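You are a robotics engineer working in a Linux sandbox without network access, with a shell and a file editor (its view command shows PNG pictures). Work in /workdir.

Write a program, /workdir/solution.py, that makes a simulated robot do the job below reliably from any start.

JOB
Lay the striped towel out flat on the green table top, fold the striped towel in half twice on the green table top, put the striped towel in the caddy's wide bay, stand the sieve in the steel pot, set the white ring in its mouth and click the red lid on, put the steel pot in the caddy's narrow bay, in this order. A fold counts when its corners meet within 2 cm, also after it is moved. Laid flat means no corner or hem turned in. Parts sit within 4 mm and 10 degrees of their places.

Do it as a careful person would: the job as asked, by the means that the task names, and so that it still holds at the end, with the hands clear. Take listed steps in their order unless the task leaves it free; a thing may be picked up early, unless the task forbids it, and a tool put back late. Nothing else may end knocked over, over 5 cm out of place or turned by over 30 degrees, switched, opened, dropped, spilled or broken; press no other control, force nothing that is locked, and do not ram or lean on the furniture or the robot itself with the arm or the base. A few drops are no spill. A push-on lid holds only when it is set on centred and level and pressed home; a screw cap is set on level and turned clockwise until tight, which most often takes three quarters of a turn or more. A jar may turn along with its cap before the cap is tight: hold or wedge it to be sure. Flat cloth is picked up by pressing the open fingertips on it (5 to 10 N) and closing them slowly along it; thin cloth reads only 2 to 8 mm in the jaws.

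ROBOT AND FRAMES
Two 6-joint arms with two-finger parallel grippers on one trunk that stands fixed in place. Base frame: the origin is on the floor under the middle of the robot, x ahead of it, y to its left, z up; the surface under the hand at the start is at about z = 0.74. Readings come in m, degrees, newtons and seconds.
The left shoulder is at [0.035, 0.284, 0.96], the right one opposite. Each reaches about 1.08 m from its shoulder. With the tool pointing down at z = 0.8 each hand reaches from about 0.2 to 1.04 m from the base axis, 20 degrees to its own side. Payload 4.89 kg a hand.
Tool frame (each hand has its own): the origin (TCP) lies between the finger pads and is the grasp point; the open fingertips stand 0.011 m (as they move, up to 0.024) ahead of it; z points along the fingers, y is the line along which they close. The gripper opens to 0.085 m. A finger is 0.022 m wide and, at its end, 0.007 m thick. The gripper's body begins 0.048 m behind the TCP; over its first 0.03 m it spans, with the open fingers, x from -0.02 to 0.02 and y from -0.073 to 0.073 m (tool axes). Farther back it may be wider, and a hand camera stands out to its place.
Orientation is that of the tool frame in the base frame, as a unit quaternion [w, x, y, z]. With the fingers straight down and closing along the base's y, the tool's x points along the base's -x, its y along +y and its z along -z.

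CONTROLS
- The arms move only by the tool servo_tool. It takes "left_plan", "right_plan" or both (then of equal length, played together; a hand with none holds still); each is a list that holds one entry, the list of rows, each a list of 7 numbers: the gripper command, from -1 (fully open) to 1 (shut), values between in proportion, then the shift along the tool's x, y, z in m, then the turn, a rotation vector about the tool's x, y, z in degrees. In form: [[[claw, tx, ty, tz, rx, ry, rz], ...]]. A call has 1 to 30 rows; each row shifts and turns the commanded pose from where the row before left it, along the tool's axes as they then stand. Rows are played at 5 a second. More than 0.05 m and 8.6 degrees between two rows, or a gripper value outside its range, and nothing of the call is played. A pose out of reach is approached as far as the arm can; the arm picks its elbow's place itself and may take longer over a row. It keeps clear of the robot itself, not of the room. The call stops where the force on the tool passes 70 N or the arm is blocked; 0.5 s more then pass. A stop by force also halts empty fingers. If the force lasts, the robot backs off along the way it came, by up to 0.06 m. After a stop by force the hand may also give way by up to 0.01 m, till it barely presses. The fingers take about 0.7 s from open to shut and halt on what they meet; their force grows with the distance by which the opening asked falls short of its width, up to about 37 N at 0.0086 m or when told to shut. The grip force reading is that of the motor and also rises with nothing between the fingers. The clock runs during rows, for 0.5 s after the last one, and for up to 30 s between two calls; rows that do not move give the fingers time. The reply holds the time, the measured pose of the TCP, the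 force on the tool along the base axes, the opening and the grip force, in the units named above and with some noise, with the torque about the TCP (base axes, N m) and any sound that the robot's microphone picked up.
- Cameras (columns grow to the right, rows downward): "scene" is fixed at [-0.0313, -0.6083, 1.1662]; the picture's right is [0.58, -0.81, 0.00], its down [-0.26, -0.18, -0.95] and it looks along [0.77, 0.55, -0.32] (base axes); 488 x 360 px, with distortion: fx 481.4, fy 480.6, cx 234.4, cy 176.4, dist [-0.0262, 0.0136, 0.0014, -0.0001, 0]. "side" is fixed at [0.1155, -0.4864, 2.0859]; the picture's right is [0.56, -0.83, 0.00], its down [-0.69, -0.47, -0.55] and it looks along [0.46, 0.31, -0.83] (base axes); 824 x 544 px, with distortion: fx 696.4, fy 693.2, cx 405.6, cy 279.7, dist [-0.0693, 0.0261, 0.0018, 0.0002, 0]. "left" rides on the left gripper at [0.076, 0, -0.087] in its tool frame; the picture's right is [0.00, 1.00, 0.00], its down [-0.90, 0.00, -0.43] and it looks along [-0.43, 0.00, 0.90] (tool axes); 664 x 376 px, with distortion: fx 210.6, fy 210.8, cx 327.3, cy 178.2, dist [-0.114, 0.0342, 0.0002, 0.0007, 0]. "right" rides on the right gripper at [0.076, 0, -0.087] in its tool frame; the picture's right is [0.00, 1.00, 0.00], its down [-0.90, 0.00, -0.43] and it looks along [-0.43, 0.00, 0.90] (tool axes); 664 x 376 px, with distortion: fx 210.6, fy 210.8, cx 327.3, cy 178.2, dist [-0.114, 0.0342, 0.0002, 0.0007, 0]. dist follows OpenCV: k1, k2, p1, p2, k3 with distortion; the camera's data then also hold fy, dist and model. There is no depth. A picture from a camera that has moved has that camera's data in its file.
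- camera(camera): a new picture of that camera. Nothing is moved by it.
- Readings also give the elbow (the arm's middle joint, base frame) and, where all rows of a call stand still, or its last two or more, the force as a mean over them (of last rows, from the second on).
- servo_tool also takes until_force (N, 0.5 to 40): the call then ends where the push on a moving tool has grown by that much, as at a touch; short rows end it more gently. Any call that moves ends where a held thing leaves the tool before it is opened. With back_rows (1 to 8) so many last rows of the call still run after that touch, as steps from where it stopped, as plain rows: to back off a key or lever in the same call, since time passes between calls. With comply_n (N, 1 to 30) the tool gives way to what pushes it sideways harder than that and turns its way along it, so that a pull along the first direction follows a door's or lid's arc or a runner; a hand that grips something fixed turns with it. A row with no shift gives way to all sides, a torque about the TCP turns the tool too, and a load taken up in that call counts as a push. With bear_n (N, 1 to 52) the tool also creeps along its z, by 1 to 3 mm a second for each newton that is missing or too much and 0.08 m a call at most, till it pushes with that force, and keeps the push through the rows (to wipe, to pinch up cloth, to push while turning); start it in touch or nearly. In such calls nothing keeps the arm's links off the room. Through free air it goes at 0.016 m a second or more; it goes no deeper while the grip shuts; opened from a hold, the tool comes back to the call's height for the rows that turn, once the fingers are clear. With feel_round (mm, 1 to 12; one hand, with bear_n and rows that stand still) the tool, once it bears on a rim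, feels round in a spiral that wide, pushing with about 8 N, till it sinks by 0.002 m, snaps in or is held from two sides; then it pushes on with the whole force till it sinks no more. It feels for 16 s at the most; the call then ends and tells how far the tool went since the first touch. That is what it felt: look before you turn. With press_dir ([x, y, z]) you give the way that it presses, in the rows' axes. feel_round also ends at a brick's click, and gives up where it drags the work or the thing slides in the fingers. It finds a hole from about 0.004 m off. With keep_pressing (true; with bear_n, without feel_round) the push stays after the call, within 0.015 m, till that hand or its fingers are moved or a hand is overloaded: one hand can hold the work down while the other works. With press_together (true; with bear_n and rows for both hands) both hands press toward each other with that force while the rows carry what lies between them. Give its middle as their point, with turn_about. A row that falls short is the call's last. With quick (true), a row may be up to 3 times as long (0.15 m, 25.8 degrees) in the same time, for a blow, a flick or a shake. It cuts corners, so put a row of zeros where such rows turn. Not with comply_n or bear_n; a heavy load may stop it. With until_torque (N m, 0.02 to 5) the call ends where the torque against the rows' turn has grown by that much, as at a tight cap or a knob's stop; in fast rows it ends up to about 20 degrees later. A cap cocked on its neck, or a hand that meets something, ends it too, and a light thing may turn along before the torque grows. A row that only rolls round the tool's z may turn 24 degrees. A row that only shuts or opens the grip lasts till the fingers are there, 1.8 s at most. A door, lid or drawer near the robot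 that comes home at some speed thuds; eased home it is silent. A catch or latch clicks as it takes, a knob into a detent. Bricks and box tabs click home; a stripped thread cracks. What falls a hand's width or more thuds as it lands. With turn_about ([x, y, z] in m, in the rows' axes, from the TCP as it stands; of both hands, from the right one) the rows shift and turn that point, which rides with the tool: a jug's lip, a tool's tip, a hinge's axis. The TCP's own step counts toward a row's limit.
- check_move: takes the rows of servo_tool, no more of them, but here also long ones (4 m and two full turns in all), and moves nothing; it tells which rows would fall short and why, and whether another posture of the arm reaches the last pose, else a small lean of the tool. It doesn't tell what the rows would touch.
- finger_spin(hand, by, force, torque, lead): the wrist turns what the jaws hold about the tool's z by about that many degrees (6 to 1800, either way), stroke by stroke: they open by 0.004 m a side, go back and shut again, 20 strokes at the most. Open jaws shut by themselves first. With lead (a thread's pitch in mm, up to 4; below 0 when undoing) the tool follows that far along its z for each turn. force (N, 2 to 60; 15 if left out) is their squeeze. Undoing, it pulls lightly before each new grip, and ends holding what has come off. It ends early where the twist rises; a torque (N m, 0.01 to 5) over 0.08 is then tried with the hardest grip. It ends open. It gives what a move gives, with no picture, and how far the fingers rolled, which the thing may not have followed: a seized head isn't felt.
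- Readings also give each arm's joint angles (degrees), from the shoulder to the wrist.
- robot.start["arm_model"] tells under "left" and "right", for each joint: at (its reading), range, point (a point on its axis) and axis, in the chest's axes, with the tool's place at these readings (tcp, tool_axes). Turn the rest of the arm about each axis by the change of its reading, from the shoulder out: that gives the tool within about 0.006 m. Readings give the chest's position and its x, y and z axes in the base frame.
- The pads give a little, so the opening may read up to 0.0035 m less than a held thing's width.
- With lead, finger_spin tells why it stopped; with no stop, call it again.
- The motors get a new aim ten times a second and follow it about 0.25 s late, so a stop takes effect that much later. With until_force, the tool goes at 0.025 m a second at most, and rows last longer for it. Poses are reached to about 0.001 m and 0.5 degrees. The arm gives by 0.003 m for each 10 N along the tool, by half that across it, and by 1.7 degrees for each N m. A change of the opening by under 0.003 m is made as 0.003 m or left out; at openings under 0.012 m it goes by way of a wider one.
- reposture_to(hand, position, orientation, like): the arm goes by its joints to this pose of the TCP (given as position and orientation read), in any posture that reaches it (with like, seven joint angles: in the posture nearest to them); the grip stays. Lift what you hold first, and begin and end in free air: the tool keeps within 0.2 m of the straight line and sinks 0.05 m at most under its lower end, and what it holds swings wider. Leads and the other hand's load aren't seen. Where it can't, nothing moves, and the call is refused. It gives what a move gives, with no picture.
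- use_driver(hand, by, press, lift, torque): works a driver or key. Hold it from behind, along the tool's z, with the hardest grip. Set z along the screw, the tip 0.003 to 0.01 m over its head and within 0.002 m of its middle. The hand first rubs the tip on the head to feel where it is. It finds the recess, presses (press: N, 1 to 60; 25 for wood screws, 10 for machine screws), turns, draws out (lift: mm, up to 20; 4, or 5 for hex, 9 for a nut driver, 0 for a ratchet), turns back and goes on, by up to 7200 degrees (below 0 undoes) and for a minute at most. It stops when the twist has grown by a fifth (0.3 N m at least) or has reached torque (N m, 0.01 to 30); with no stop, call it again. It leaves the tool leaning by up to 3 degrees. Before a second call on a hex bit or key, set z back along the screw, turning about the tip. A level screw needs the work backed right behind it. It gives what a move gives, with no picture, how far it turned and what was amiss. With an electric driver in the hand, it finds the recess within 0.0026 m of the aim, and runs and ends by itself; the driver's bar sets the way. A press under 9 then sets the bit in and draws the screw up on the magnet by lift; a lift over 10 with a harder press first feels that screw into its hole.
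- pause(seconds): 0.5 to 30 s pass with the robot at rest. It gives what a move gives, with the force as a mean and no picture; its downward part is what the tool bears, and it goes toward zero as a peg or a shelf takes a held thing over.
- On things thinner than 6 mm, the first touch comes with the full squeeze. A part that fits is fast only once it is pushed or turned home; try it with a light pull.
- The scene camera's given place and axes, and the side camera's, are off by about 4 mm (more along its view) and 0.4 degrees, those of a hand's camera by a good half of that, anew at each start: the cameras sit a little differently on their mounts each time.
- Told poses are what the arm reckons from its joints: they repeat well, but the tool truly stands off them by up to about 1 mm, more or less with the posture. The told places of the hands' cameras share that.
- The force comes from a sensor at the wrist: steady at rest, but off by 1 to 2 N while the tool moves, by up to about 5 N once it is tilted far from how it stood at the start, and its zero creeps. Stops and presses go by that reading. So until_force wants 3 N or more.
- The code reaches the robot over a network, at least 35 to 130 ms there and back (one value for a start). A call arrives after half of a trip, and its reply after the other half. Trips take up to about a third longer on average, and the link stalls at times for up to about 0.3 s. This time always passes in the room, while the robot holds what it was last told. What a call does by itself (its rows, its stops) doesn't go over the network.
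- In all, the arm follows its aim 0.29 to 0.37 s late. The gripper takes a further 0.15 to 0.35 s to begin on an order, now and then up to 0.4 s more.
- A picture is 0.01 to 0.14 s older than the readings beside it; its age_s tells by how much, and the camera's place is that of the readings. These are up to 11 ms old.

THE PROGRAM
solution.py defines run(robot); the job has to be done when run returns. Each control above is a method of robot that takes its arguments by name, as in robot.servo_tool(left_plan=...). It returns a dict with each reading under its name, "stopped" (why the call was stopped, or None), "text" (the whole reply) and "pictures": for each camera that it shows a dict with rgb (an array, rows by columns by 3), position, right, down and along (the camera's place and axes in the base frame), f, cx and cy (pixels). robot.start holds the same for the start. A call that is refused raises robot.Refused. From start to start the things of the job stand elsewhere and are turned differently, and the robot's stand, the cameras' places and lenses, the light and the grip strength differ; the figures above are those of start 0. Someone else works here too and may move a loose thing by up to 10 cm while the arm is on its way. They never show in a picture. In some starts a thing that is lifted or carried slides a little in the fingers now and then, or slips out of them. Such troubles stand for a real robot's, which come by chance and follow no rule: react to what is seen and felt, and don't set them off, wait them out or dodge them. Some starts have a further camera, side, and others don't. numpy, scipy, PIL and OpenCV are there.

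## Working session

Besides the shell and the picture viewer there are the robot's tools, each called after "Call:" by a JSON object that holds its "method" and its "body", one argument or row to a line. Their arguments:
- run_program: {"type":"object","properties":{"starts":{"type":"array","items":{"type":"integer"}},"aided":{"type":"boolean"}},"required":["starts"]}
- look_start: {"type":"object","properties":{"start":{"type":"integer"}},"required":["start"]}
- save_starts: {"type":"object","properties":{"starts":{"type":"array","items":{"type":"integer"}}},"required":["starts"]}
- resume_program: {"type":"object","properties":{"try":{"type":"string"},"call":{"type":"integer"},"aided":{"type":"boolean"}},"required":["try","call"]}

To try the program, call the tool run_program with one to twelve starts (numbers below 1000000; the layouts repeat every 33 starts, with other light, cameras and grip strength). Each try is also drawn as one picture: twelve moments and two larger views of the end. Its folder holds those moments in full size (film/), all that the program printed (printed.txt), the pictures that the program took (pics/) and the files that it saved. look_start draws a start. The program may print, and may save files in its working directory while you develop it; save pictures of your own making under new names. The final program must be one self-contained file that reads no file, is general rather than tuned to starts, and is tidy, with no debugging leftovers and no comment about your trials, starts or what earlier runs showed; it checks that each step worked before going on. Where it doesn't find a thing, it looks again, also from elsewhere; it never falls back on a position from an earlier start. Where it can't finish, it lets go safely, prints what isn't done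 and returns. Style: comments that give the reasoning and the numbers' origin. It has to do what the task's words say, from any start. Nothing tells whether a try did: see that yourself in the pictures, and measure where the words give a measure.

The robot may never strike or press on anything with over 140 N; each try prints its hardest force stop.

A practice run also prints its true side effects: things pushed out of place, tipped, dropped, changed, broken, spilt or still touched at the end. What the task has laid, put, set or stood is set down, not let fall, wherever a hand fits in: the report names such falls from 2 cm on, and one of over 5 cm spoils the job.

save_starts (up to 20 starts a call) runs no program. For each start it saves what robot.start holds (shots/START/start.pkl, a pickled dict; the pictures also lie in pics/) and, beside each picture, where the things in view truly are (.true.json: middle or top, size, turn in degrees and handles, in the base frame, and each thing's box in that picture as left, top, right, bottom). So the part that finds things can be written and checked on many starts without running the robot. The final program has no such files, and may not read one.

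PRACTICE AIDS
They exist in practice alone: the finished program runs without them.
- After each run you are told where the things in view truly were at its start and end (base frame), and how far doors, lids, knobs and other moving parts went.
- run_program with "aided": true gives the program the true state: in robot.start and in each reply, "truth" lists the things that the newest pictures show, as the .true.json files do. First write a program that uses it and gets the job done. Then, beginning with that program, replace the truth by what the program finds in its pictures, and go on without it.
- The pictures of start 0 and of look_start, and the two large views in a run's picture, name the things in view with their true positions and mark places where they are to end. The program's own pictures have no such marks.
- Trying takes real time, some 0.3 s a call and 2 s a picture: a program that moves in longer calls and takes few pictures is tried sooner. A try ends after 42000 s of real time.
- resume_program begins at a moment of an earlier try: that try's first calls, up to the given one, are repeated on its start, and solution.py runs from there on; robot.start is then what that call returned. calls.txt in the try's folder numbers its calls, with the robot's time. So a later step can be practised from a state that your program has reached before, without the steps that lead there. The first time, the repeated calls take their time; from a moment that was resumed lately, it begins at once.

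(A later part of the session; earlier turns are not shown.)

View /workdir/dev/m.png

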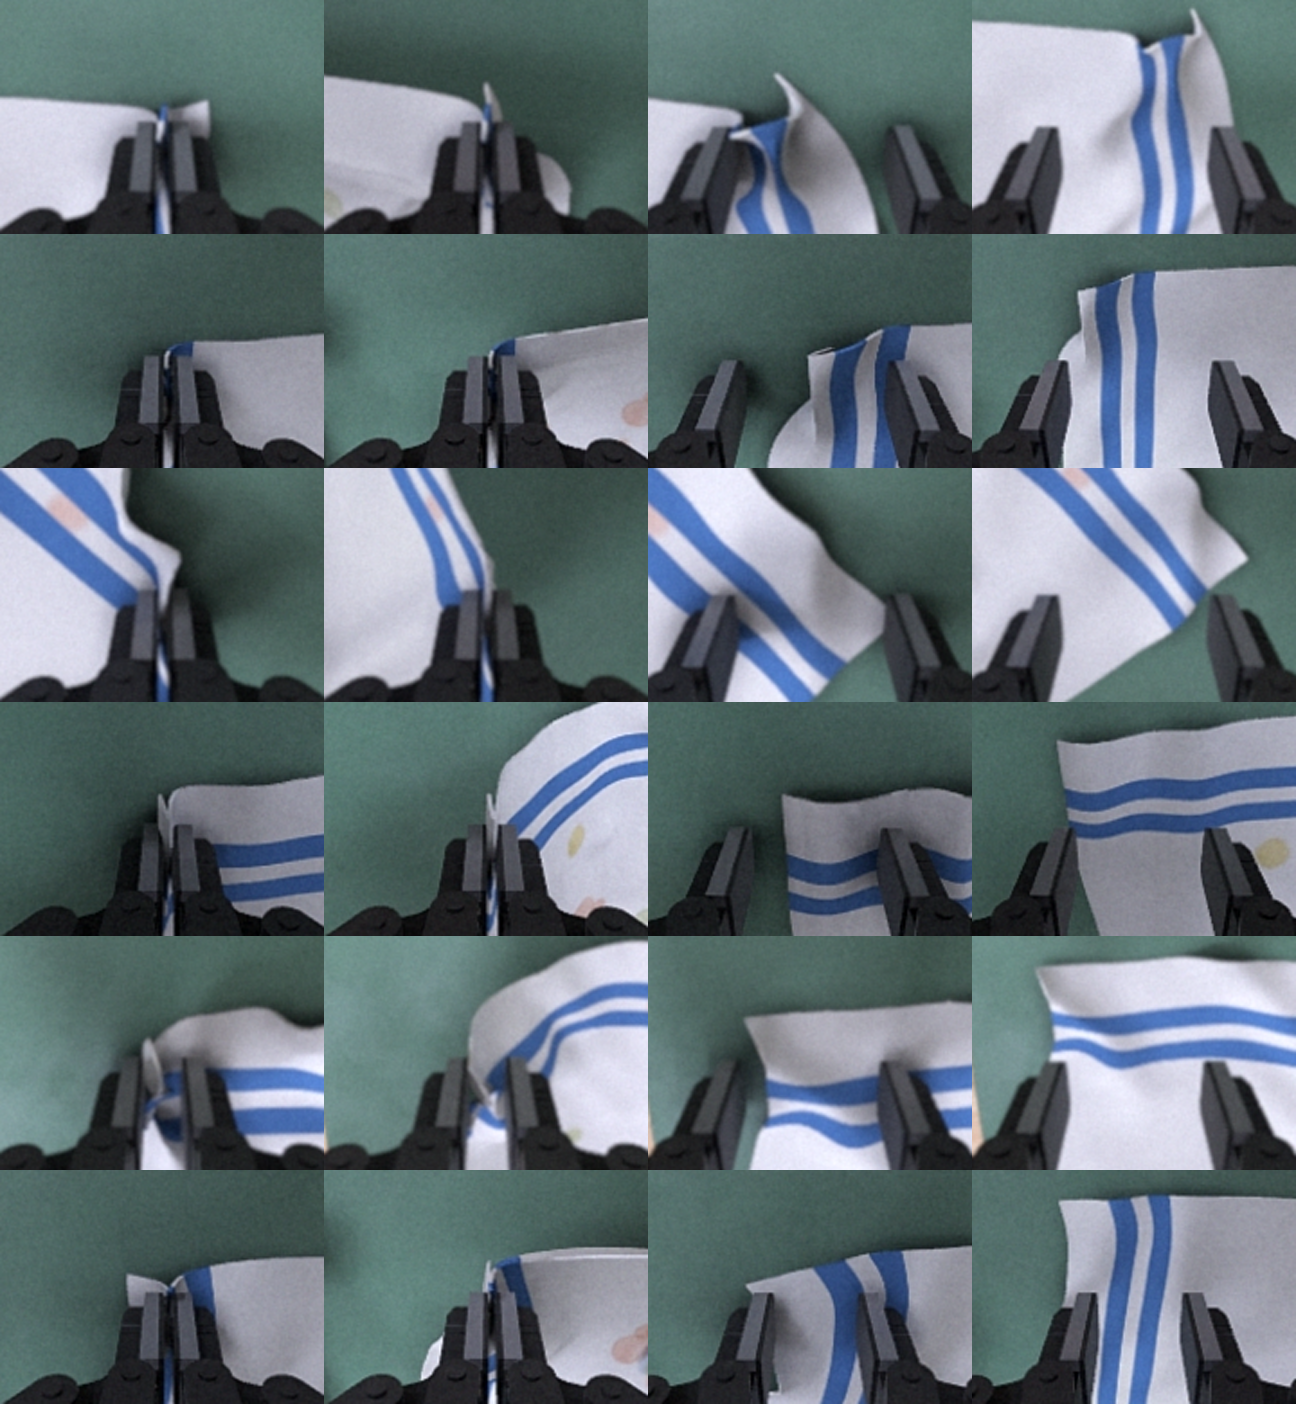

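```bash
cd /workdir; ls; wc -l src/*.py dev/*.py; cat src/a_geom.py src/b_move.py
```

```text
dev
pics
runs
shots
solution.py
src
start0
  116 src/a_geom.py
   85 src/b_move.py
  261 src/c_see.py
  292 src/d_towel.py
  128 src/e_parts_see.py
  271 src/f_parts.py
   52 src/z_debug.py
   54 dev/base0.py
  106 dev/base1.py
   12 dev/build.py
   19 dev/e1.py
   35 dev/e2.py
   11 dev/e3.py
   28 dev/fake.py
   13 dev/mont.py
   20 dev/p1.py
    5 dev/p2.py
   10 dev/seq.py
   10 dev/t1.py
    8 dev/t2.py
   20 dev/t3.py
   15 dev/t4.py
   13 dev/util.py
   30 dev/x1.py
 1614 total
import cv2
import numpy as np
from scipy.spatial.transform import Rotation

# ----------------------------------------------------------------------------------------------
# Geometry. Lengths are in m, angles in degrees, all in the base frame.
# ----------------------------------------------------------------------------------------------

HANDS = ("left", "right")
TABLE_Z = 0.74                     # given with the task; every contact with the top is made by force
UP = np.array([0.0, 0.0, 1.0])
DOWN = np.diag([-1.0, 1.0, -1.0])  # fingers down, closing along y, camera on the robot's side
OPEN = 0.085

# From the arm model: where each arm's first axis meets shoulder height, the sideways offset of the
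# wrist, the two wrist links (the second with the hand) and the upper arm plus forearm (0.817).
ARM_BASE = {"left": np.array([0.06, 0.42, 0.96]), "right": np.array([0.06, -0.42, 0.96])}
WRIST_OFFSET, WRIST_LINK, HAND_LENGTH = 0.127, 0.1, 0.242
ARM_SPAN = 0.80                    # keeps the elbow some 20 degrees short of straight


class Trouble(Exception):
    """A step can't be finished; the text says what is amiss."""


def unit(v):
    v = np.asarray(v, float)
    return v / max(np.linalg.norm(v), 1e-9)


def dist(a, b):
    return float(np.linalg.norm(np.asarray(a, float) - np.asarray(b, float)))


def heading(deg):
    return np.array([np.cos(np.radians(deg)), np.sin(np.radians(deg))])


def bearing(v):
    return float(np.degrees(np.arctan2(v[1], v[0])))


def across(v):
    """v turned a quarter turn anticlockwise."""
    return np.array([-v[1], v[0]])


def wrap(deg, period=360.0):
    return (deg + period / 2) % period - period / 2


def at(xy, z):
    return np.array([xy[0], xy[1], z], float)


def turn(axis, deg):
    return Rotation.from_rotvec(unit(axis) * np.radians(deg)).as_matrix()


def hand_axes(yaw=0.0, lean=0.0, toward=None):
    """Fingers down, turned by yaw, then leant so that they point to the bearing `toward`.

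    Without `toward` the lean is about the closing line, which keeps both fingertips level.
    """
    h = heading(yaw if toward is None else toward)
    return turn([h[1], -h[0], 0], lean) @ turn(UP, yaw) @ DOWN


def tip_length(opening):
    """How far the fingertips stand ahead of the TCP: a 57 mm link, fitted to 0.011 and 0.024."""
    s = opening / 2 / 0.057 - 0.11
    return 0.024 - 0.057 * (1 - np.sqrt(1 - s * s))


def radial(hand, p):
    return bearing(np.asarray(p)[:2] - ARM_BASE[hand][:2])


def reaches(hand, p, axes):
    """Whether upper arm and forearm span the way to the wrist for this pose of the TCP."""
    w = np.asarray(p) - HAND_LENGTH * axes[:, 2] - ARM_BASE[hand]
    swing = np.degrees(np.arcsin(min(1.0, WRIST_OFFSET / np.hypot(w[0], w[1]))))
    along = at(heading(bearing(w) + (swing if hand == "left" else -swing)), 0)
    w = w - WRIST_LINK * unit(np.cross(axes[:, 2], np.cross(UP, along)))
    return np.hypot(w @ along, w[2]) < ARM_SPAN


def least_lean(hand, p, yaw, toward=None, most=80):
    """The smallest lean with which the hand gets to p, or None."""
    for lean in range(0, most + 1, 2):
        if reaches(hand, p, hand_axes(yaw, lean, toward)):
            return lean
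    return None


def carry_pose(hand, p, yaw=0.0):
    """The most upright pose at p, leaning away from the shoulder where reach asks for it."""
    toward = radial(hand, p)
    lean = least_lean(hand, p, yaw, toward)
    return np.array(p, float), hand_axes(yaw, 80 if lean is None else lean, toward)


def project(picture, points):
    """Pixels of points in a picture; NaN behind the camera or far outside its field."""
    d = np.asarray(points, float) - picture["position"]
    depth = d @ picture["along"]
    depth = np.where(depth > 1e-3, depth, np.nan)
    x, y = d @ picture["right"] / depth, d @ picture["down"] / depth
    k1, k2, p1, p2, k3 = picture["dist"]
    r2 = x * x + y * y
    k = np.where(r2 < 4.5, 1 + r2 * (k1 + r2 * (k2 + r2 * k3)), np.nan)
    u = x * k + 2 * p1 * x * y + p2 * (r2 + 2 * x * x)
    v = y * k + p1 * (r2 + 2 * y * y) + 2 * p2 * x * y
    return np.stack([picture["cx"] + picture["f"] * u, picture["cy"] + picture["fy"] * v], -1)


# ----------------------------------------------------------------------------------------------
# Moving
# ----------------------------------------------------------------------------------------------

class To:
    """A waypoint. What is left out stays as it is; `rows` is the least time, in fifths of a second."""

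    def __init__(self, p=None, axes=None, opening=None, rows=1):
        self.p, self.axes, self.opening, self.rows = p, axes, opening, rows


class Arms:
    """Turns waypoints in the base frame into servo_tool's rows and keeps the latest readings."""

    def __init__(self, robot):
        self.robot, self.reply = robot, robot.start
        self.aim = {h: self.pose(h) for h in HANDS}
        self.opening = {h: min(OPEN, self.width(h)) for h in HANDS}
        self.opening = {h: 0.0 if self.reply[h + '_gripper_force'] > 20 else self.opening[h] for h in HANDS}  #DBG

    def pose(self, hand):
        w, x, y, z = self.reply[hand + "_orientation"]
        return np.array(self.reply[hand + "_position"]), Rotation.from_quat([x, y, z, w]).as_matrix()

    def width(self, hand):
        return self.reply[hand + "_gripper_width"]

    def force(self, hand):
        return np.array(self.reply.get(hand + "_mean force", self.reply[hand + "_ft_force"]))

    def heard(self):
        return " ".join(line for line in self.reply["text"].splitlines() if line.startswith("heard"))

    def picture(self, camera):
        reply = self.robot.camera(camera=camera)
        dbg_picture(camera, reply)  #DBG
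        return reply["pictures"][camera]

    def pause(self, seconds=0.5):
        self.reply = self.robot.pause(seconds=seconds)
        dbg_call(self, 'pause', HANDS)  #DBG

    def move(self, ways, **options):
        """Plays {hand: [To, ...]}; the hands' legs run in step. True if nothing cut the move short."""
        # A little under servo_tool's limits of 0.05 m and 8.6 degrees a row; quick rows may be longer.
        step, swing = (0.09, 20.0) if options.get("quick") else (0.045, 8.3)
        rows = {h: [] for h in ways}
        for i in range(max(map(len, ways.values()))):
            legs, count = {}, 1
            for hand, way in ways.items():
                to = way[i] if i < len(way) else To()
                p, axes = self.aim[hand]
                goal = (p if to.p is None else np.array(to.p, float), axes if to.axes is None else to.axes)
                spin = Rotation.from_matrix(axes.T @ goal[1]).as_rotvec(degrees=True)
                count = max(count, to.rows, int(np.ceil(max(dist(goal[0], p) / step, dist(spin, 0) / swing))))
                legs[hand] = goal, spin, self.opening[hand] if to.opening is None else to.opening
            for hand, (goal, spin, opening) in legs.items():
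                p, axes = self.aim[hand]
                for w in np.linspace(self.opening[hand], opening, count + 1)[1:]:
                    claw = np.clip(1 - 2 * w / OPEN, -1, 1)
                    rows[hand].append([float(v) for v in (claw, *(axes.T @ (goal[0] - p) / count), *(spin / count))])
                    axes = axes @ Rotation.from_rotvec(spin / count, degrees=True).as_matrix()
                self.aim[hand], self.opening[hand] = goal, opening
        whole = True
        for first in range(0, len(next(iter(rows.values()))), 30):
            plans = {h + "_plan": [r[first:first + 30]] for h, r in rows.items()}
            self.reply = self.robot.servo_tool(**plans, **options)
            dbg_call(self, f'{len(next(iter(plans.values()))[0])} rows {options or ""}', ways)  #DBG
            if self.reply["stopped"]:
                whole = False
                break
        for hand in ways:
            # Rows go on from the robot's last aim, not from the reading, so the aim is only taken
            # from the reading where the two have parted by more than the arm's lag.
            p, axes = self.pose(hand)
            off = dist(p, self.aim[hand][0])
            twist = np.degrees(Rotation.from_matrix(axes.T @ self.aim[hand][1]).magnitude())
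            if "bear_n" in options:
                self.aim[hand] = p + 0.0003 * options["bear_n"] * axes[:, 2], self.aim[hand][1]
            elif not whole or off > 0.008 or twist > 3:
                self.aim[hand] = p, axes
                whole = False
        return whole
```

```bash
cd /workdir; cat src/c_see.py src/d_towel.py src/z_debug.py
```

```text
# ----------------------------------------------------------------------------------------------
# Seeing the table: a hand camera's picture is redrawn as a map of a level plane.
# ----------------------------------------------------------------------------------------------

# Where the open gripper stands in its own camera's picture (left half; the right is its mirror).
OWN_FINGER = np.array([(0, 376), (0, 362), (122, 262), (172, 246), (226, 198), (263, 198),
                       (263, 252), (246, 292), (262, 303), (332, 303), (332, 376)])


def disc(radius_px):
    size = 2 * int(round(radius_px)) + 1
    return cv2.getStructuringElement(cv2.MORPH_ELLIPSE, (size, size))


def grow(mask, radius_px):
    return cv2.dilate(mask.astype(np.uint8), disc(radius_px)) > 0


def shrink(mask, radius_px):
    return cv2.erode(mask.astype(np.uint8), disc(radius_px)) > 0


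def blobs(mask, least_px):
    count, labels, stats, _ = cv2.connectedComponentsWithStats(mask.astype(np.uint8))
    return [labels == i for i in range(1, count) if stats[i, cv2.CC_STAT_AREA] >= least_px]


def outline(mask):
    """The (row, column) pixels round the mask's largest blob."""
    contours, _ = cv2.findContours(mask.astype(np.uint8), cv2.RETR_EXTERNAL, cv2.CHAIN_APPROX_NONE)
    return max(contours, key=cv2.contourArea)[:, 0, ::-1]


def filled(mask):
    out = np.zeros(mask.shape, np.uint8)
    contours, _ = cv2.findContours(mask.astype(np.uint8), cv2.RETR_EXTERNAL, cv2.CHAIN_APPROX_NONE)
    cv2.drawContours(out, contours, -1, 1, -1)
    return out > 0


class Map:
    """A picture redrawn on the plane at height z; rows run along x, columns along y.

    Colours are judged by logarithms of channel ratios, taken relative to the table's own colour,
    which drops out brightness, shadows and the camera's colour cast.
    """

    def __init__(self, picture, z=TABLE_Z + 0.002, box=(0.5, 1.26, -0.56, 0.86), cell=0.002):
        self.origin, self.cell = np.array([box[0], box[2]]), cell
        self.eye = np.asarray(picture["position"], float)
        xs, ys = np.arange(box[0], box[1], cell), np.arange(box[2], box[3], cell)
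        self.xy = np.stack(np.meshgrid(xs, ys, indexing="ij"), -1)
        points = np.dstack([self.xy, np.full(self.xy.shape[:2], z)])
        uv = np.nan_to_num(project(picture, points), nan=-9).astype(np.float32)
        rgb = picture["rgb"]
        free = np.ones(rgb.shape[:2], np.uint8)
        mirror = np.array([rgb.shape[1] - 9, 0]) + OWN_FINGER * [-1, 1]
        for side in (OWN_FINGER, mirror):
            cv2.fillPoly(free, [side.astype(np.int32)], 0)
        self.seen = shrink(cv2.remap(free, uv, None, cv2.INTER_NEAREST), 1)
        self.rgb = cv2.remap(rgb, uv, None, cv2.INTER_LINEAR)
        green, warm, light = self.tones(self.rgb)
        g, w, li = self.tones(rgb)
        top = (g > 0.1) & (w < 0.25) & (li > np.log(50)) & (free > 0)
        if top.sum() < 500:
            top = free > 0
        self.green = green / max(np.median(g[top]), 0.1)    # 1 on the table, 0 on grey and blue
        self.warm = warm - np.median(w[top])                # red over blue
        self.light = light - np.median(li[top])
        self.table = self.seen & (self.green > 0.5) & (np.abs(self.warm) < 0.27)
        self.brass = (self.green > 0.55) & (self.warm > 0.27)
        self.red = (self.green < -1.2) & (self.warm > 0.7)

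    @staticmethod
    def tones(rgb):
        r, g, b = np.moveaxis(np.log(cv2.GaussianBlur(rgb.astype(np.float32), (0, 0), 0.6) + 4), -1, 0)
        return g - (r + b) / 2, r - b, (r + g + b) / 3

    def px(self, metres):
        return metres / self.cell

    def place(self, pixels):
        return self.origin + np.asarray(pixels) * self.cell

    def sample(self, layer, xy):
        """The layer's values at places (any shape, last axis x and y)."""
        i = np.rint((np.asarray(xy) - self.origin) / self.cell).astype(int)
        return layer[np.clip(i[..., 0], 0, layer.shape[0] - 1), np.clip(i[..., 1], 0, layer.shape[1] - 1)]

    def top(self):
        """The table top with all that stands on it: the hull of the large green patches."""
        patches = blobs(shrink(self.table, self.px(0.006)), 0.01 / self.cell ** 2)
        out = np.zeros(self.table.shape, np.uint8)
        if patches:
            points = np.argwhere(grow(np.any(patches, 0), self.px(0.006)))[:, ::-1]
            cv2.fillConvexPoly(out, cv2.convexHull(points.astype(np.int32)), 1)
        return out > 0


# ----------------------------------------------------------------------------------------------
# Seeing the towel
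# ----------------------------------------------------------------------------------------------

# Measured on the flat towel: its size, and the band that holds the two blue stripes, as distances
# from a short hem.
TOWEL_LONG, TOWEL_SHORT = 0.40, 0.27
STRIPES = (0.025, 0.053)


def patch(us, vs):
    return np.array([(u, v) for u in us for v in vs]) / 1000


class Corner:
    """A corner of the towel, with the directions in which its short and its long hem leave it."""

    def __init__(self, xy, short, long, score):
        self.xy, self.short, self.long, self.score = xy, short, long, score
        self.inward = unit(short + long)


class Towel:
    """The towel's silhouette in a map: the blob that is neither green nor brown and has most blue."""

    def __init__(self, view):
        self.view = view
        top = view.top()
        warm = view.seen & (view.warm > 0.36)
        # Stains are as warm as wood or yellow cloth, but under 4 cm across.
        others = blobs(warm, 0.0015 / view.cell ** 2)
        others = grow(filled(np.any(others, 0)), view.px(0.002)) if others else np.zeros_like(warm)
        cloth = (view.green < 0.5) | (view.light > 0.4) | (view.warm < -0.33)
        cloth &= view.seen & top & ~others & (view.light > -0.75)
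        cloth = grow(shrink(cloth, view.px(0.002)), view.px(0.002)) & cloth
        self.blue = cloth & (view.warm < -0.25) & (view.green < 0.6)
        found = blobs(cloth, 0.004 / view.cell ** 2)
        best = max(found, key=lambda b: (b & self.blue).sum(), default=None)
        self.found = best is not None and (best & self.blue).sum() * view.cell ** 2 > 1e-4
        if not self.found:
            return
        self.mask = filled(best)
        self.blue &= self.mask
        self.white = self.mask & ~self.blue
        self.bare = view.seen & ~self.mask
        self.rim = view.place(outline(self.mask))
        self.area = self.mask.sum() * view.cell ** 2
        self.centre = view.xy[self.mask].mean(0)
        self.whole = not (grow(self.mask, 2) & ~view.seen).any()
        self.obstacles = shrink(top & view.seen & ~view.table & ~grow(self.mask, view.px(0.008)), 1)

    def share(self, layer, origin, u, v, points):
        """The share of a patch (in the axes u and v from origin) that lies on the layer."""
        return float(self.view.sample(layer, origin + points[:, :1] * u + points[:, 1:] * v).mean())

    def corners(self):
        """Corners on the silhouette, best first.

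        A corner shows a white hem, then the stripes running out at the long hem, and table along
        both hems. That pattern is tried at every convex place of the rim, in every direction and
        mirrored; the product of the parts' shares is the score.
        """
        inner = np.arange(5, 30, 6)
        parts = [(self.white, patch(inner, (5, 10, 15, 20)), 1.0),
                 (self.blue, patch(inner, (28, 31, 46, 49)), 0.85),
                 (self.white, patch(inner, (59, 65)), 1.0),
                 (self.bare, patch(np.arange(-2, 32, 6), (-5, -10)), 1.0),
                 (self.bare, patch((-5, -10), np.arange(0, 54, 7)), 1.0)]
        ring = np.array([heading(a) for a in range(0, 360, 20)]) * 0.012
        convex = self.view.sample(self.mask, self.rim[:, None] + ring).mean(1) < 0.42
        spots = self.rim[convex]
        angles = np.arange(0, 360, 6)
        u = np.array([heading(a) for a in angles] * 2)
        v = np.array([heading(a + side) for side in (90, -90) for a in angles])
        score = np.ones((len(spots), len(u)))
        for layer, points, full in parts:
            offsets = points[None, :, :1] * u[:, None] + points[None, :, 1:] * v[:, None]
            score *= np.minimum(1, self.view.sample(layer, spots[:, None, None] + offsets).mean(-1) / full)
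        out = []
        while score.size and score.max() > 0.3:
            i = score.max(1).argmax()
            near = np.linalg.norm(spots - spots[i], axis=1) < 0.03
            best = score[i].max()
            # Neighbouring places and directions that fit about as well are averaged.
            same = (u @ u[score[i].argmax()] > 0.9) & (v @ v[score[i].argmax()] > 0.9)
            weight = np.maximum(score - 0.85 * best, 0) * near[:, None] * same
            short = unit(weight.sum(0) @ u)
            out.append(Corner(weight.sum(1) @ spots / weight.sum(), short, unit(weight.sum(0) @ v), best))
            score[near] = 0
        return out

    def tip(self, xy):
        """A place on the rim as a makeshift corner that points away from the cloth round it."""
        near = self.view.xy[self.mask & (np.linalg.norm(self.view.xy - xy, axis=-1) < 0.04)]
        inward = bearing(near.mean(0) - xy)
        return Corner(np.asarray(xy, float), heading(inward - 45), heading(inward + 45), 0.0)

    def tips(self):
        """The silhouette's outermost places, farthest from its middle first."""
        places = [self.rim[(self.rim @ heading(a)).argmax()] for a in range(0, 360, 45)]
        return [self.tip(p) for p in sorted(places, key=lambda p: -dist(p, self.centre))]

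    def long_hems(self, corners):
        """Pairs (left, right) of corners with a straight long hem between them, best first.

        The far end need not look like a corner: it is enough that the silhouette comes to a point
        there. Of two flaps, the one whose stripes are whole lies on top and lifts off freely.
        """
        out = []
        for c in corners:
            if c.score < 0.45:
                continue
            reach = (self.rim - c.xy) @ c.long
            reach[np.abs((self.rim - c.xy) @ c.short) > 0.045] = 0
            ends = [e for e in corners if abs(dist(e.xy, c.xy) - TOWEL_LONG) < 0.025
                    and unit(e.xy - c.xy) @ c.long > 0.98 and e.long @ c.long < -0.9]
            end = ends[0] if ends else self.tip(self.rim[reach.argmax()])
            along = unit(end.xy - c.xy)
            inward = across(along) * np.sign(across(along) @ c.short)
            covered = self.share(self.mask, c.xy, along, inward, patch(np.arange(30, 370, 10), (15,)))
            striped = self.share(self.blue, end.xy, -along, inward, patch(np.arange(15, 70, 3), (6, 12, 18)))
            if not -0.06 < dist(end.xy, c.xy) - TOWEL_LONG < 0.025 or covered < 0.95 or striped < 0.1:
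                continue
            end = Corner(end.xy, inward, -along, end.score)
            stripes = np.array([self.share(self.blue, c.xy, c.short, c.long, patch((u,), np.arange(0, 90, 2)))
                                for u in np.arange(10, 225, 5)])
            merit = 0.3 * c.score + end.score + 3 * (stripes > 0.8 * np.median(stripes)).mean() * (np.median(stripes) > 0.15)
            if abs(along[1]) > 0.3:
                out.append((merit, sorted((c, end), key=lambda k: -k.xy[1])))
        return [pair for _, pair in sorted(out, key=lambda o: -o[0])]

    def frame(self):
        """The corners of the four-sided figure fitted to the rim: near right, near left, far left,
        far right. Lines are fitted to the middle of each side, as the corners are blurred."""
        box = cv2.boxPoints(cv2.minAreaRect((self.rim * 1000).astype(np.float32))).astype(float) / 1000
        box = box[np.argsort([bearing(p - box.mean(0)) % 360 for p in box])][[2, 1, 0, 3]]
        lines = []
        for a, b in zip(box, np.roll(box, -1, 0)):
            u = unit(b - a)
            along, off = (self.rim - a) @ u / dist(a, b), np.abs((self.rim - a) @ across(u))
            side = self.rim[(along > 0.05) & (along < 0.95) & (off < 0.025)]
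            if len(side) < 5:
                return box
            ux, uy, x, y = cv2.fitLine((side * 1000).astype(np.float32), cv2.DIST_L1, 0, 0.01, 0.01).ravel()
            lines.append((across([ux, uy]), across([ux, uy]) @ [x, y] / 1000))
        return np.array([np.linalg.solve([m[0], n[0]], [m[1], n[1]]) for m, n in zip(lines[-1:] + lines, lines)])

    def misfit(self):
        """How far the rim falls short of the fitted figure: at its corners, and anywhere along it."""
        frame = self.frame()
        sides = np.concatenate([np.linspace(a, b, 30) for a, b in zip(frame, np.roll(frame, -1, 0))])
        gaps = np.linalg.norm(sides[:, None] - self.rim, axis=-1).min(1)
        return gaps[::30], gaps.max()

    def flat(self):
        frame = self.frame()
        sides = np.sort(np.linalg.norm(frame - np.roll(frame, -1, 0), axis=1))
        wanted = np.array([TOWEL_SHORT, TOWEL_SHORT, TOWEL_LONG, TOWEL_LONG])
        log('flat?', sides, *self.misfit(), np.array([c.score for c in self.corners()]))  #DBG
        return np.abs(sides - wanted).max() < 0.012 and self.misfit()[1] < 0.009


# ----------------------------------------------------------------------------------------------
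# Handling the towel
# ----------------------------------------------------------------------------------------------

PINCH = 0.03        # opening with which flat cloth is pinched up
MOST_LEAN = 40      # at the table; more, and the hand's camera would come within 3 cm of it
PARKED = {"left": To((0.6, 0.42, 1.02), DOWN, OPEN), "right": To((0.62, -0.25, 1.02), DOWN, OPEN)}


def tip_pose(xy, height, yaw, lean, opening=0.0):
    """The pose at which the fingertips' lowest edge is `height` over the table at xy."""
    axes = hand_axes(yaw, lean)
    ends = at(xy, TABLE_Z + height) + 0.011 * np.sign(lean) * -axes[:, 0] * min(1, abs(lean) / 15)
    return ends - tip_length(opening) * axes[:, 2], axes


def table_lean(hand, xy, yaw, height=0.02):
    """The least lean about the closing line that brings the fingertips to xy, or None."""
    for lean in range(0, MOST_LEAN + 1, 2):
        if reaches(hand, *tip_pose(xy, height, yaw, lean)):
            return lean
    return None


class Pinch:
    """A place to pinch cloth. The inner finger comes down at `anchor` and stays there, so that the
    rest of the towel isn't pulled; the other comes down further along `outward` and sweeps in."""

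    def __init__(self, hand, anchor, outward, opening=PINCH, slack=45):
        self.hand, self.anchor, self.opening = hand, np.asarray(anchor, float), opening
        best = radial(hand, anchor) + wrap(bearing(outward) - 90 - radial(hand, anchor), 180)
        self.lean = None
        # Where reach is short, the closing line is turned so that the lean is away from the shoulder.
        for given in range(0, slack + 1, 5):
            self.yaw = best + np.sign(radial(hand, anchor) - best) * given
< truncated lines 297-336 >
...    seen = [t for t in map(Towel, views) if t.found]
        near = max(seen, key=lambda t: t.area).centre if seen else np.array([0.85, 0.2])
        near = np.array([0.8, 0.2]) if RESUME else near  #DBG
        towel = self.look(np.array([min(near[0] - 0.06, 0.86), near[1]]))
        fronts = []
        for view in views + [towel.view]:
            strip = view.table & (np.abs(view.xy[..., 1] - towel.centre[1]) < 0.2)
            rows = np.flatnonzero(strip.sum(1) > view.px(0.15))
            if len(rows) and view.seen[max(rows[0] - 4, 0)].any():
                # From in front of the table, its 3 cm edge face is seen too, and drawn too near.
                edge = view.place([rows[0], 0])[0]
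                fronts.append(edge + max(0, edge - view.eye[0]) * 0.03 / (view.eye[2] - TABLE_Z))
        self.front = max(fronts)
        things = towel.view.xy[np.any(blobs(towel.obstacles, 0.0004 / towel.view.cell ** 2), 0)]
        things = things[(things[:, 0] > self.front + 0.02) & (things[:, 0] < self.front + 0.4)]
        ys = things[:, 1]
        self.right = max(ys[ys < towel.centre[1]], default=towel.centre[1] - 0.3)
        self.left = min(ys[ys > towel.centre[1]], default=towel.centre[1] + 0.3)
        self.middle = np.array([self.front + 0.035 + TOWEL_SHORT / 2, (self.left + self.right) / 2 - 0.005])
        log('survey', fronts, self.right, self.left, self.middle)  #DBG
        return towel

    # ---- taking hold and letting go

    def pinch(self, *pinches):
        """Presses the open fingertips on the cloth and closes them along it; True if all hold cloth."""
        arms = self.arms
        over, down, shut = {}, {}, {}
        for p in pinches:
            centre = p.anchor + p.outward * p.opening / 2
            ready, axes = tip_pose(centre, 0.005, p.yaw, p.lean, p.opening)
            hover = ready - 0.05 * axes[:, 2] + 0.02 * UP
            over[p.hand] = [To(hover, axes, p.opening)]
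            down[p.hand] = [To(ready + 0.012 * UP, rows=2), To(ready)]
            shut[p.hand] = [To(ready - 0.004 * UP), To(rows=2),
                            To(ready - 0.004 * UP - at(p.outward, 0) * p.opening / 2, opening=0, rows=VAR['close']), To(rows=2)]
        arms.move(over, quick=True)
        if not arms.move(down):
            return False
        arms.move(shut, bear_n=7)
        if any(arms.width(p.hand) > 0.012 for p in pinches):
            arms.pause()
        return self.holding(*[p.hand for p in pinches])

    def holding(self, *hands):
        """Cloth reads 2 to 8 mm in the jaws, empty jaws 0."""
        return all(self.arms.width(h) > 0.0008 for h in hands)

    def let_go(self, outward, opening=0.04):
        """Opens so that the inner finger stays and the outer one sweeps the pinched cloth out again."""
        arms, ways = self.arms, {}
        for hand, direction in outward.items():
            p, axes = arms.aim[hand]
            side = axes[:, 1] * np.sign(axes[:2, 1] @ direction)
            p = p + side * opening / 2 * abs(unit(side[:2]) @ direction)
            ways[hand] = [To(p, opening=opening, rows=3), To(p + 0.003 * UP, rows=3),
                          To(p - 0.03 * axes[:, 2] + 0.01 * UP, rows=2), To(p - 0.05 * axes[:, 2] + 0.08 * UP)]
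        arms.move(ways)

    # ---- spreading

    def hang_and_trail(self, towel, corner):
        """Lifts the towel by one corner. The opposite corner then hangs lowest, and trails behind as
        the towel is lowered sideways; the right hand takes it there."""
        arms = self.arms
        first = corner_pinch("left", corner)
        if not self.pinch(first):
            return self.let_go({"left": first.outward})
        x, y = self.front + 0.15, self.right + 0.1
        yaw = facing("left", first.yaw, corner.inward, (0, -1))
        top = TABLE_Z + np.hypot(TOWEL_LONG, TOWEL_SHORT) + 0.04
        path = [at(first.anchor, TABLE_Z + 0.2), (x, y, top), (x, y + 0.1, top - 0.07),
                (x, y + 0.24, top - 0.16), (x, y + 0.48, top - 0.28)]
        way = [To(*carry_pose("left", p, yaw if i else first.yaw)) for i, p in enumerate(path)]
        way[2].rows = 4
        arms.move({"left": way})
        if not self.holding("left"):
            return None
        end = self.look(np.array([x + 0.03, y + 0.08]), "right", 1.0, park=False)
        held = arms.aim["left"][0][:2]
        corners = [c for c in end.corners() if dist(c.xy, held) > 0.3]
        corners.sort(key=lambda c: -(c.score + 5 * dist(c.xy, held)))
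        tip = end.tip(end.rim[np.linalg.norm(end.rim - held, axis=1).argmax()])
        corner = corners[0] if corners and dist(corners[0].xy, held) > dist(tip.xy, held) - 0.05 else tip
        second = corner_pinch("right", corner)
        log('trail', corner.xy, corner.score, second.yaw, second.lean)  #DBG
        if not (second.possible() and self.pinch(second)):
            arms.move({"right": [To(arms.aim["right"][0] + 0.08 * UP, opening=PINCH)]})
            arms.move({"left": [To(*carry_pose("left", (x, self.left - 0.1, TABLE_Z + 0.04), yaw))]})
            return self.let_go({"left": np.array([0, 1.0])})
        span = dist(arms.aim["left"][0], arms.aim["right"][0])
        yaws = {"left": yaw, "right": facing("right", second.yaw, corner.inward, (0, 1))}
        return self.lay(yaws, min(span, 0.45) - 0.03, 1, taut=0.47)

    def lay(self, yaws, span, direction, taut=None):
        """Lifts the towel clear with both hands, and lays it down trailing behind them as they move
        along x (direction +1: away from the robot). It is dragged some 4 cm, which pulls it flat."""
        arms = self.arms
        hang = TOWEL_SHORT - 0.015
        end = self.middle[0] + direction * (TOWEL_SHORT / 2 - 0.015)

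        def both(back, height, rows=1):
            return {h: To(*carry_pose(h, (end - direction * back, self.middle[1] + s * span / 2, TABLE_Z + height),
                                      yaws[h]), rows=rows) for h, s in zip(HANDS, (1, -1))}

        def play(*stations, **options):
            return arms.move({h: [s[h] for s in stations] for h in HANDS}, **options)

        rise = {h: To(*carry_pose(h, at(arms.aim[h][0], max(arms.aim[h][0][2], TABLE_Z + 0.14)),
                                  bearing(arms.aim[h][1][:, 1]) - 90)) for h in HANDS}
        start = (hang + 0.07, hang + 0.06)
        play(rise, both(*start))
        if taut and self.holding(*HANDS):
            span = taut
            if not play(both(*start), until_force=3.5):
                # The towel gives about 1 cm for each newton; most of that is handed back.
                span = dist(arms.aim["left"][0], arms.aim["right"][0]) - 0.015
            log('span', span)  #DBG
        last = both(0, 0.03, 2)
        for to in last.values():
            # Low enough to just clear the table once the fingers are open.
            to.p[2] = TABLE_Z + 0.004 + np.abs(to.axes[2]) @ (0.011, 0.02, 0.024)
        play(both(*start, rows=2), both(hang - 0.02, hang - 0.03, 4), both(0.06, 0.07), last)
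        self.let_go({"left": np.array([0, 1.0]), "right": np.array([0, -1.0])})

    def lay_by_hem(self, ends):
        """Takes the two ends of a long hem and lays the towel out from it."""
        left, right = ends
        along = unit(left.xy - right.xy)
        inward = across(along) * np.sign(across(along) @ (left.short + right.short))
        pinches = [Pinch(h, c.xy - s * along * (PINCH + 0.008) + 0.013 * inward, s * along)
                   for h, c, s in zip(HANDS, ends, (1, -1))]
        log('hem', left.xy, right.xy, [(p.yaw, p.lean) for p in pinches])  #DBG
        if not self.pinch(*pinches):
            return self.let_go({p.hand: p.outward for p in pinches})
        swing = 90 - bearing(along)
        yaws = {p.hand: wrap(p.yaw + swing, 180) for p in pinches}
        # The face that was up stays up, so that the corners aren't twisted in the fingers.
        direction = -1 if inward @ heading(-swing) > 0 else 1
        return self.lay(yaws, dist(pinches[0].anchor, pinches[1].anchor), direction)

    def spread(self, towel):
        for _ in range(VAR['rounds']):
            if towel.flat():
                return towel
            corners = towel.corners()
            hems = [e for e in towel.long_hems(corners)
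                    if all(Pinch(h, c.xy, e[0].xy - e[1].xy).possible() for h, c in zip(HANDS, e))]
            if hems:
                self.lay_by_hem(hems[0])
            else:
                corners = [c for c in corners + towel.tips() if corner_pinch("left", c).possible()]
                log('hang', corners[0].xy, corners[0].score)  #DBG
                self.hang_and_trail(towel, corners[0])
            towel = self.look(self.middle + [0.01, 0])
        if not towel.flat():
            raise Trouble("the towel doesn't lie flat")
        return towel

    # ---- folding

    def fold_over(self, pinches, targets, roll):
        """Carries pinched cloth to the targets, low enough that the lower half isn't dragged."""
        arms, ways = self.arms, {}
        if not self.pinch(*pinches):
            self.let_go({p.hand: p.outward for p in pinches})
            return False
        for p, target in zip(pinches, targets):
            reach = dist(p.anchor, target)
            ways[p.hand] = []
            for part, height, rows in ((0.08, 0.13, 2), (0.3, 0.33, 2), (0.5, 0.4, 2), (0.7, 0.3, 2), (0.9, 0.13, 2), (1, 0, 2)):
                xy = p.anchor + part * (target - p.anchor)
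                lean = p.lean + (roll - p.lean) * min(1, part / 0.9)
                lean = max(lean, table_lean(p.hand, xy, p.yaw, height * reach) or lean)
                ways[p.hand].append(To(*tip_pose(xy, VAR['drop'] + height * reach, p.yaw, lean), rows=rows))
        arms.move(ways)
        dbg_truth(arms)  #DBG
        self.let_go({p.hand: p.outward for p in pinches}, pinches[0].opening + 0.01)
        return True

    def fold_lengthwise(self, towel):
        near_right, near_left, far_left, far_right = towel.frame()
        along = unit(near_left + far_left - near_right - far_right)
        away = -across(along)
        inset, margin = PINCH + 0.008, 0.013
        pinches = [Pinch(h, c - s * along * inset - margin * away, s * along, slack=0)
                   for h, c, s in zip(HANDS, (far_left, far_right), (1, -1))]
        targets = [c - s * along * inset + margin * away for c, s in zip((near_left, near_right), (1, -1))]
        log('fold1', towel.frame(), [(p.yaw, p.lean) for p in pinches])  #DBG
        self.fold_over(pinches, targets, VAR['roll1'])

    def fold_across(self, towel):
        near_right, near_left, far_left, far_right = towel.frame()
        along = unit(near_left + far_left - near_right - far_right)
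        away = -across(along)
        w, margin = VAR['w2'], 0.014
        pinch = Pinch("left", (near_left + far_left) / 2 - margin * along - w / 2 * away, away, w, slack=0)
        pinch.lean = -VAR['lean2'] * np.sign(heading(pinch.yaw) @ along)
        target = (near_right + far_right) / 2 + margin * along - w / 2 * away
        log('fold2', towel.frame(), pinch.yaw, pinch.lean)  #DBG
        self.fold_over([pinch], [target], -VAR['roll2'] * np.sign(heading(pinch.yaw) @ -along))


def facing(hand, yaw, direction, wanted):
    """The yaw that turns a direction in the held cloth as wanted, as far as the wrist comfortably goes."""
    ahead = 20 if hand == "right" else -20
    return ahead + np.clip(wrap(yaw + bearing(wanted) - bearing(direction) - ahead), -115, 115)


def corner_pinch(hand, corner):
    """A pinch that straddles a corner 2.2 cm in from its tip, where it is as wide as the jaws."""
    side = across(corner.inward)
    centre = corner.xy + 0.022 * corner.inward
    pinch = Pinch(hand, centre, side, 0.036, slack=90)
    pinch.anchor = centre - pinch.outward * pinch.opening / 2
    return pinch


def draw_towel(t, corners=(), label='', marks=(), box=(0.58,1.14,-0.14,0.58), k=1.0):
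    v=t.view; im=v.rgb[:,:,::-1].copy(); im[~v.seen]//=3
    im=cv2.resize(im,None,fx=k,fy=k,interpolation=cv2.INTER_CUBIC)
    P=lambda xy:(int(round(((xy[1]-v.origin[1])/v.cell+.5)*k-.5)),int(round(((xy[0]-v.origin[0])/v.cell+.5)*k-.5)))
    if t.found:
        cv2.polylines(im,[np.array([P(p) for p in t.rim])],True,(255,0,255),1)
        for c in corners:
            cv2.line(im,P(c.xy),P(c.xy+0.03*c.short),(0,0,255),1); cv2.line(im,P(c.xy),P(c.xy+0.05*c.long),(0,255,255),1)
            cv2.putText(im,f'{c.score:.2f}',P(c.xy-0.02*c.inward-[0,0.02]),0,0.35,(0,0,0),1)
    for m in marks: cv2.circle(im,P(m),3,(0,0,255),1)
    a=P((box[0],box[2])); b=P((box[1],box[3])); im=im[max(a[1],0):b[1],max(a[0],0):b[0]].copy()
    cv2.putText(im,label,(3,12),0,0.4,(0,0,0),3); cv2.putText(im,label,(3,12),0,0.4,(0,255,255),1)
    return im


import time as _time, os as _os, json as _json
np.set_printoptions(precision=4, suppress=True, linewidth=200)
_DBG = {'n': 0, 't': 0.0, 'k': 0, 'quiet': False}
RESUME = False
VAR = {}
def log(*a):
    if _DBG['quiet']: return
    with open('log.txt', 'a') as f:
        print(*[np.round(x, 4).tolist() if isinstance(x, (np.ndarray, np.floating, float)) else x for x in a], file=f)
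def dbg_call(arms, what, hands):
    r = arms.reply; _DBG['n'] += 1
    extra = [l for l in r['text'].split('\n') if not l.startswith(('left_', 'right_', 'chest', 'time_s')) and 'joints allow' not in l]
    log(f"[{_DBG['n']}] t={r['time_s']} +{r['time_s']-_DBG['t']:.1f} {what}", *[f"| {h[0]} {r[h+'_position']} e={np.round(1000*(arms.pose(h)[0]-arms.aim[h][0]),1).tolist()} F={np.round(arms.force(h),1).tolist()} w={r[h+'_gripper_width']}" for h in hands], *(['!!', r['stopped']] if r['stopped'] else []), *extra)
    _DBG['t'] = r['time_s']
def dbg_picture(camera, r):
    _DBG['n'] += 1; log(f"[{_DBG['n']}] cam {camera}")
    _DBG['truth'] = {x['name']: x for x in r.get('truth', [])}
    for x in r.get('truth', []):
        if 'towel' in x['name'] and not _DBG.get('notowel'):
            c = np.array(x['own_corners']); d = lambda i, j: round(1000*dist(c[i], c[j]))
            log('   TRUE', c, 'open', x['lies_open'], 'top', x['top_z'], 'd01,23,03,12,02,13', [d(0,1), d(2,3), d(0,3), d(1,2), d(0,2), d(1,3)])
def dbg_truth(arms):
    if 'truth' in arms.robot.start: arms.picture('scene')
def dbg_towel(t, name=''):
    _DBG['k'] += 1
    tr = _DBG.get('truth', {}).get('striped towel')
    cv2.imwrite(f"v{_DBG['n']:03d}.png", draw_towel(t, t.corners() if t.found else (), f"{_DBG['n']} {t.area/0.108:.2f}" if t.found else '', marks=tr['own_corners'] if tr else (), k=1.5))
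_PN = {'sieve': 'brass sieve', 'ring': 'splash ring', 'lid': 'washer lid', 'pot': 'steel pot'}
def dbg_part(part, xy):
    t = _DBG.get('truth', {}).get(_PN[part.name])
    if t: log('   PART', part.name, 'err mm', np.round(1000*(xy - t['centre'][:2]), 1))
def dbg_parts(arms):
    if 'truth' not in arms.robot.start: return
    arms.picture('right')
    for k, n in _PN.items():
        t = _DBG['truth'].get(n)
        if t: log('   TRUE', k, t['centre'], t['tilt'], t['foot_top_z'])
```

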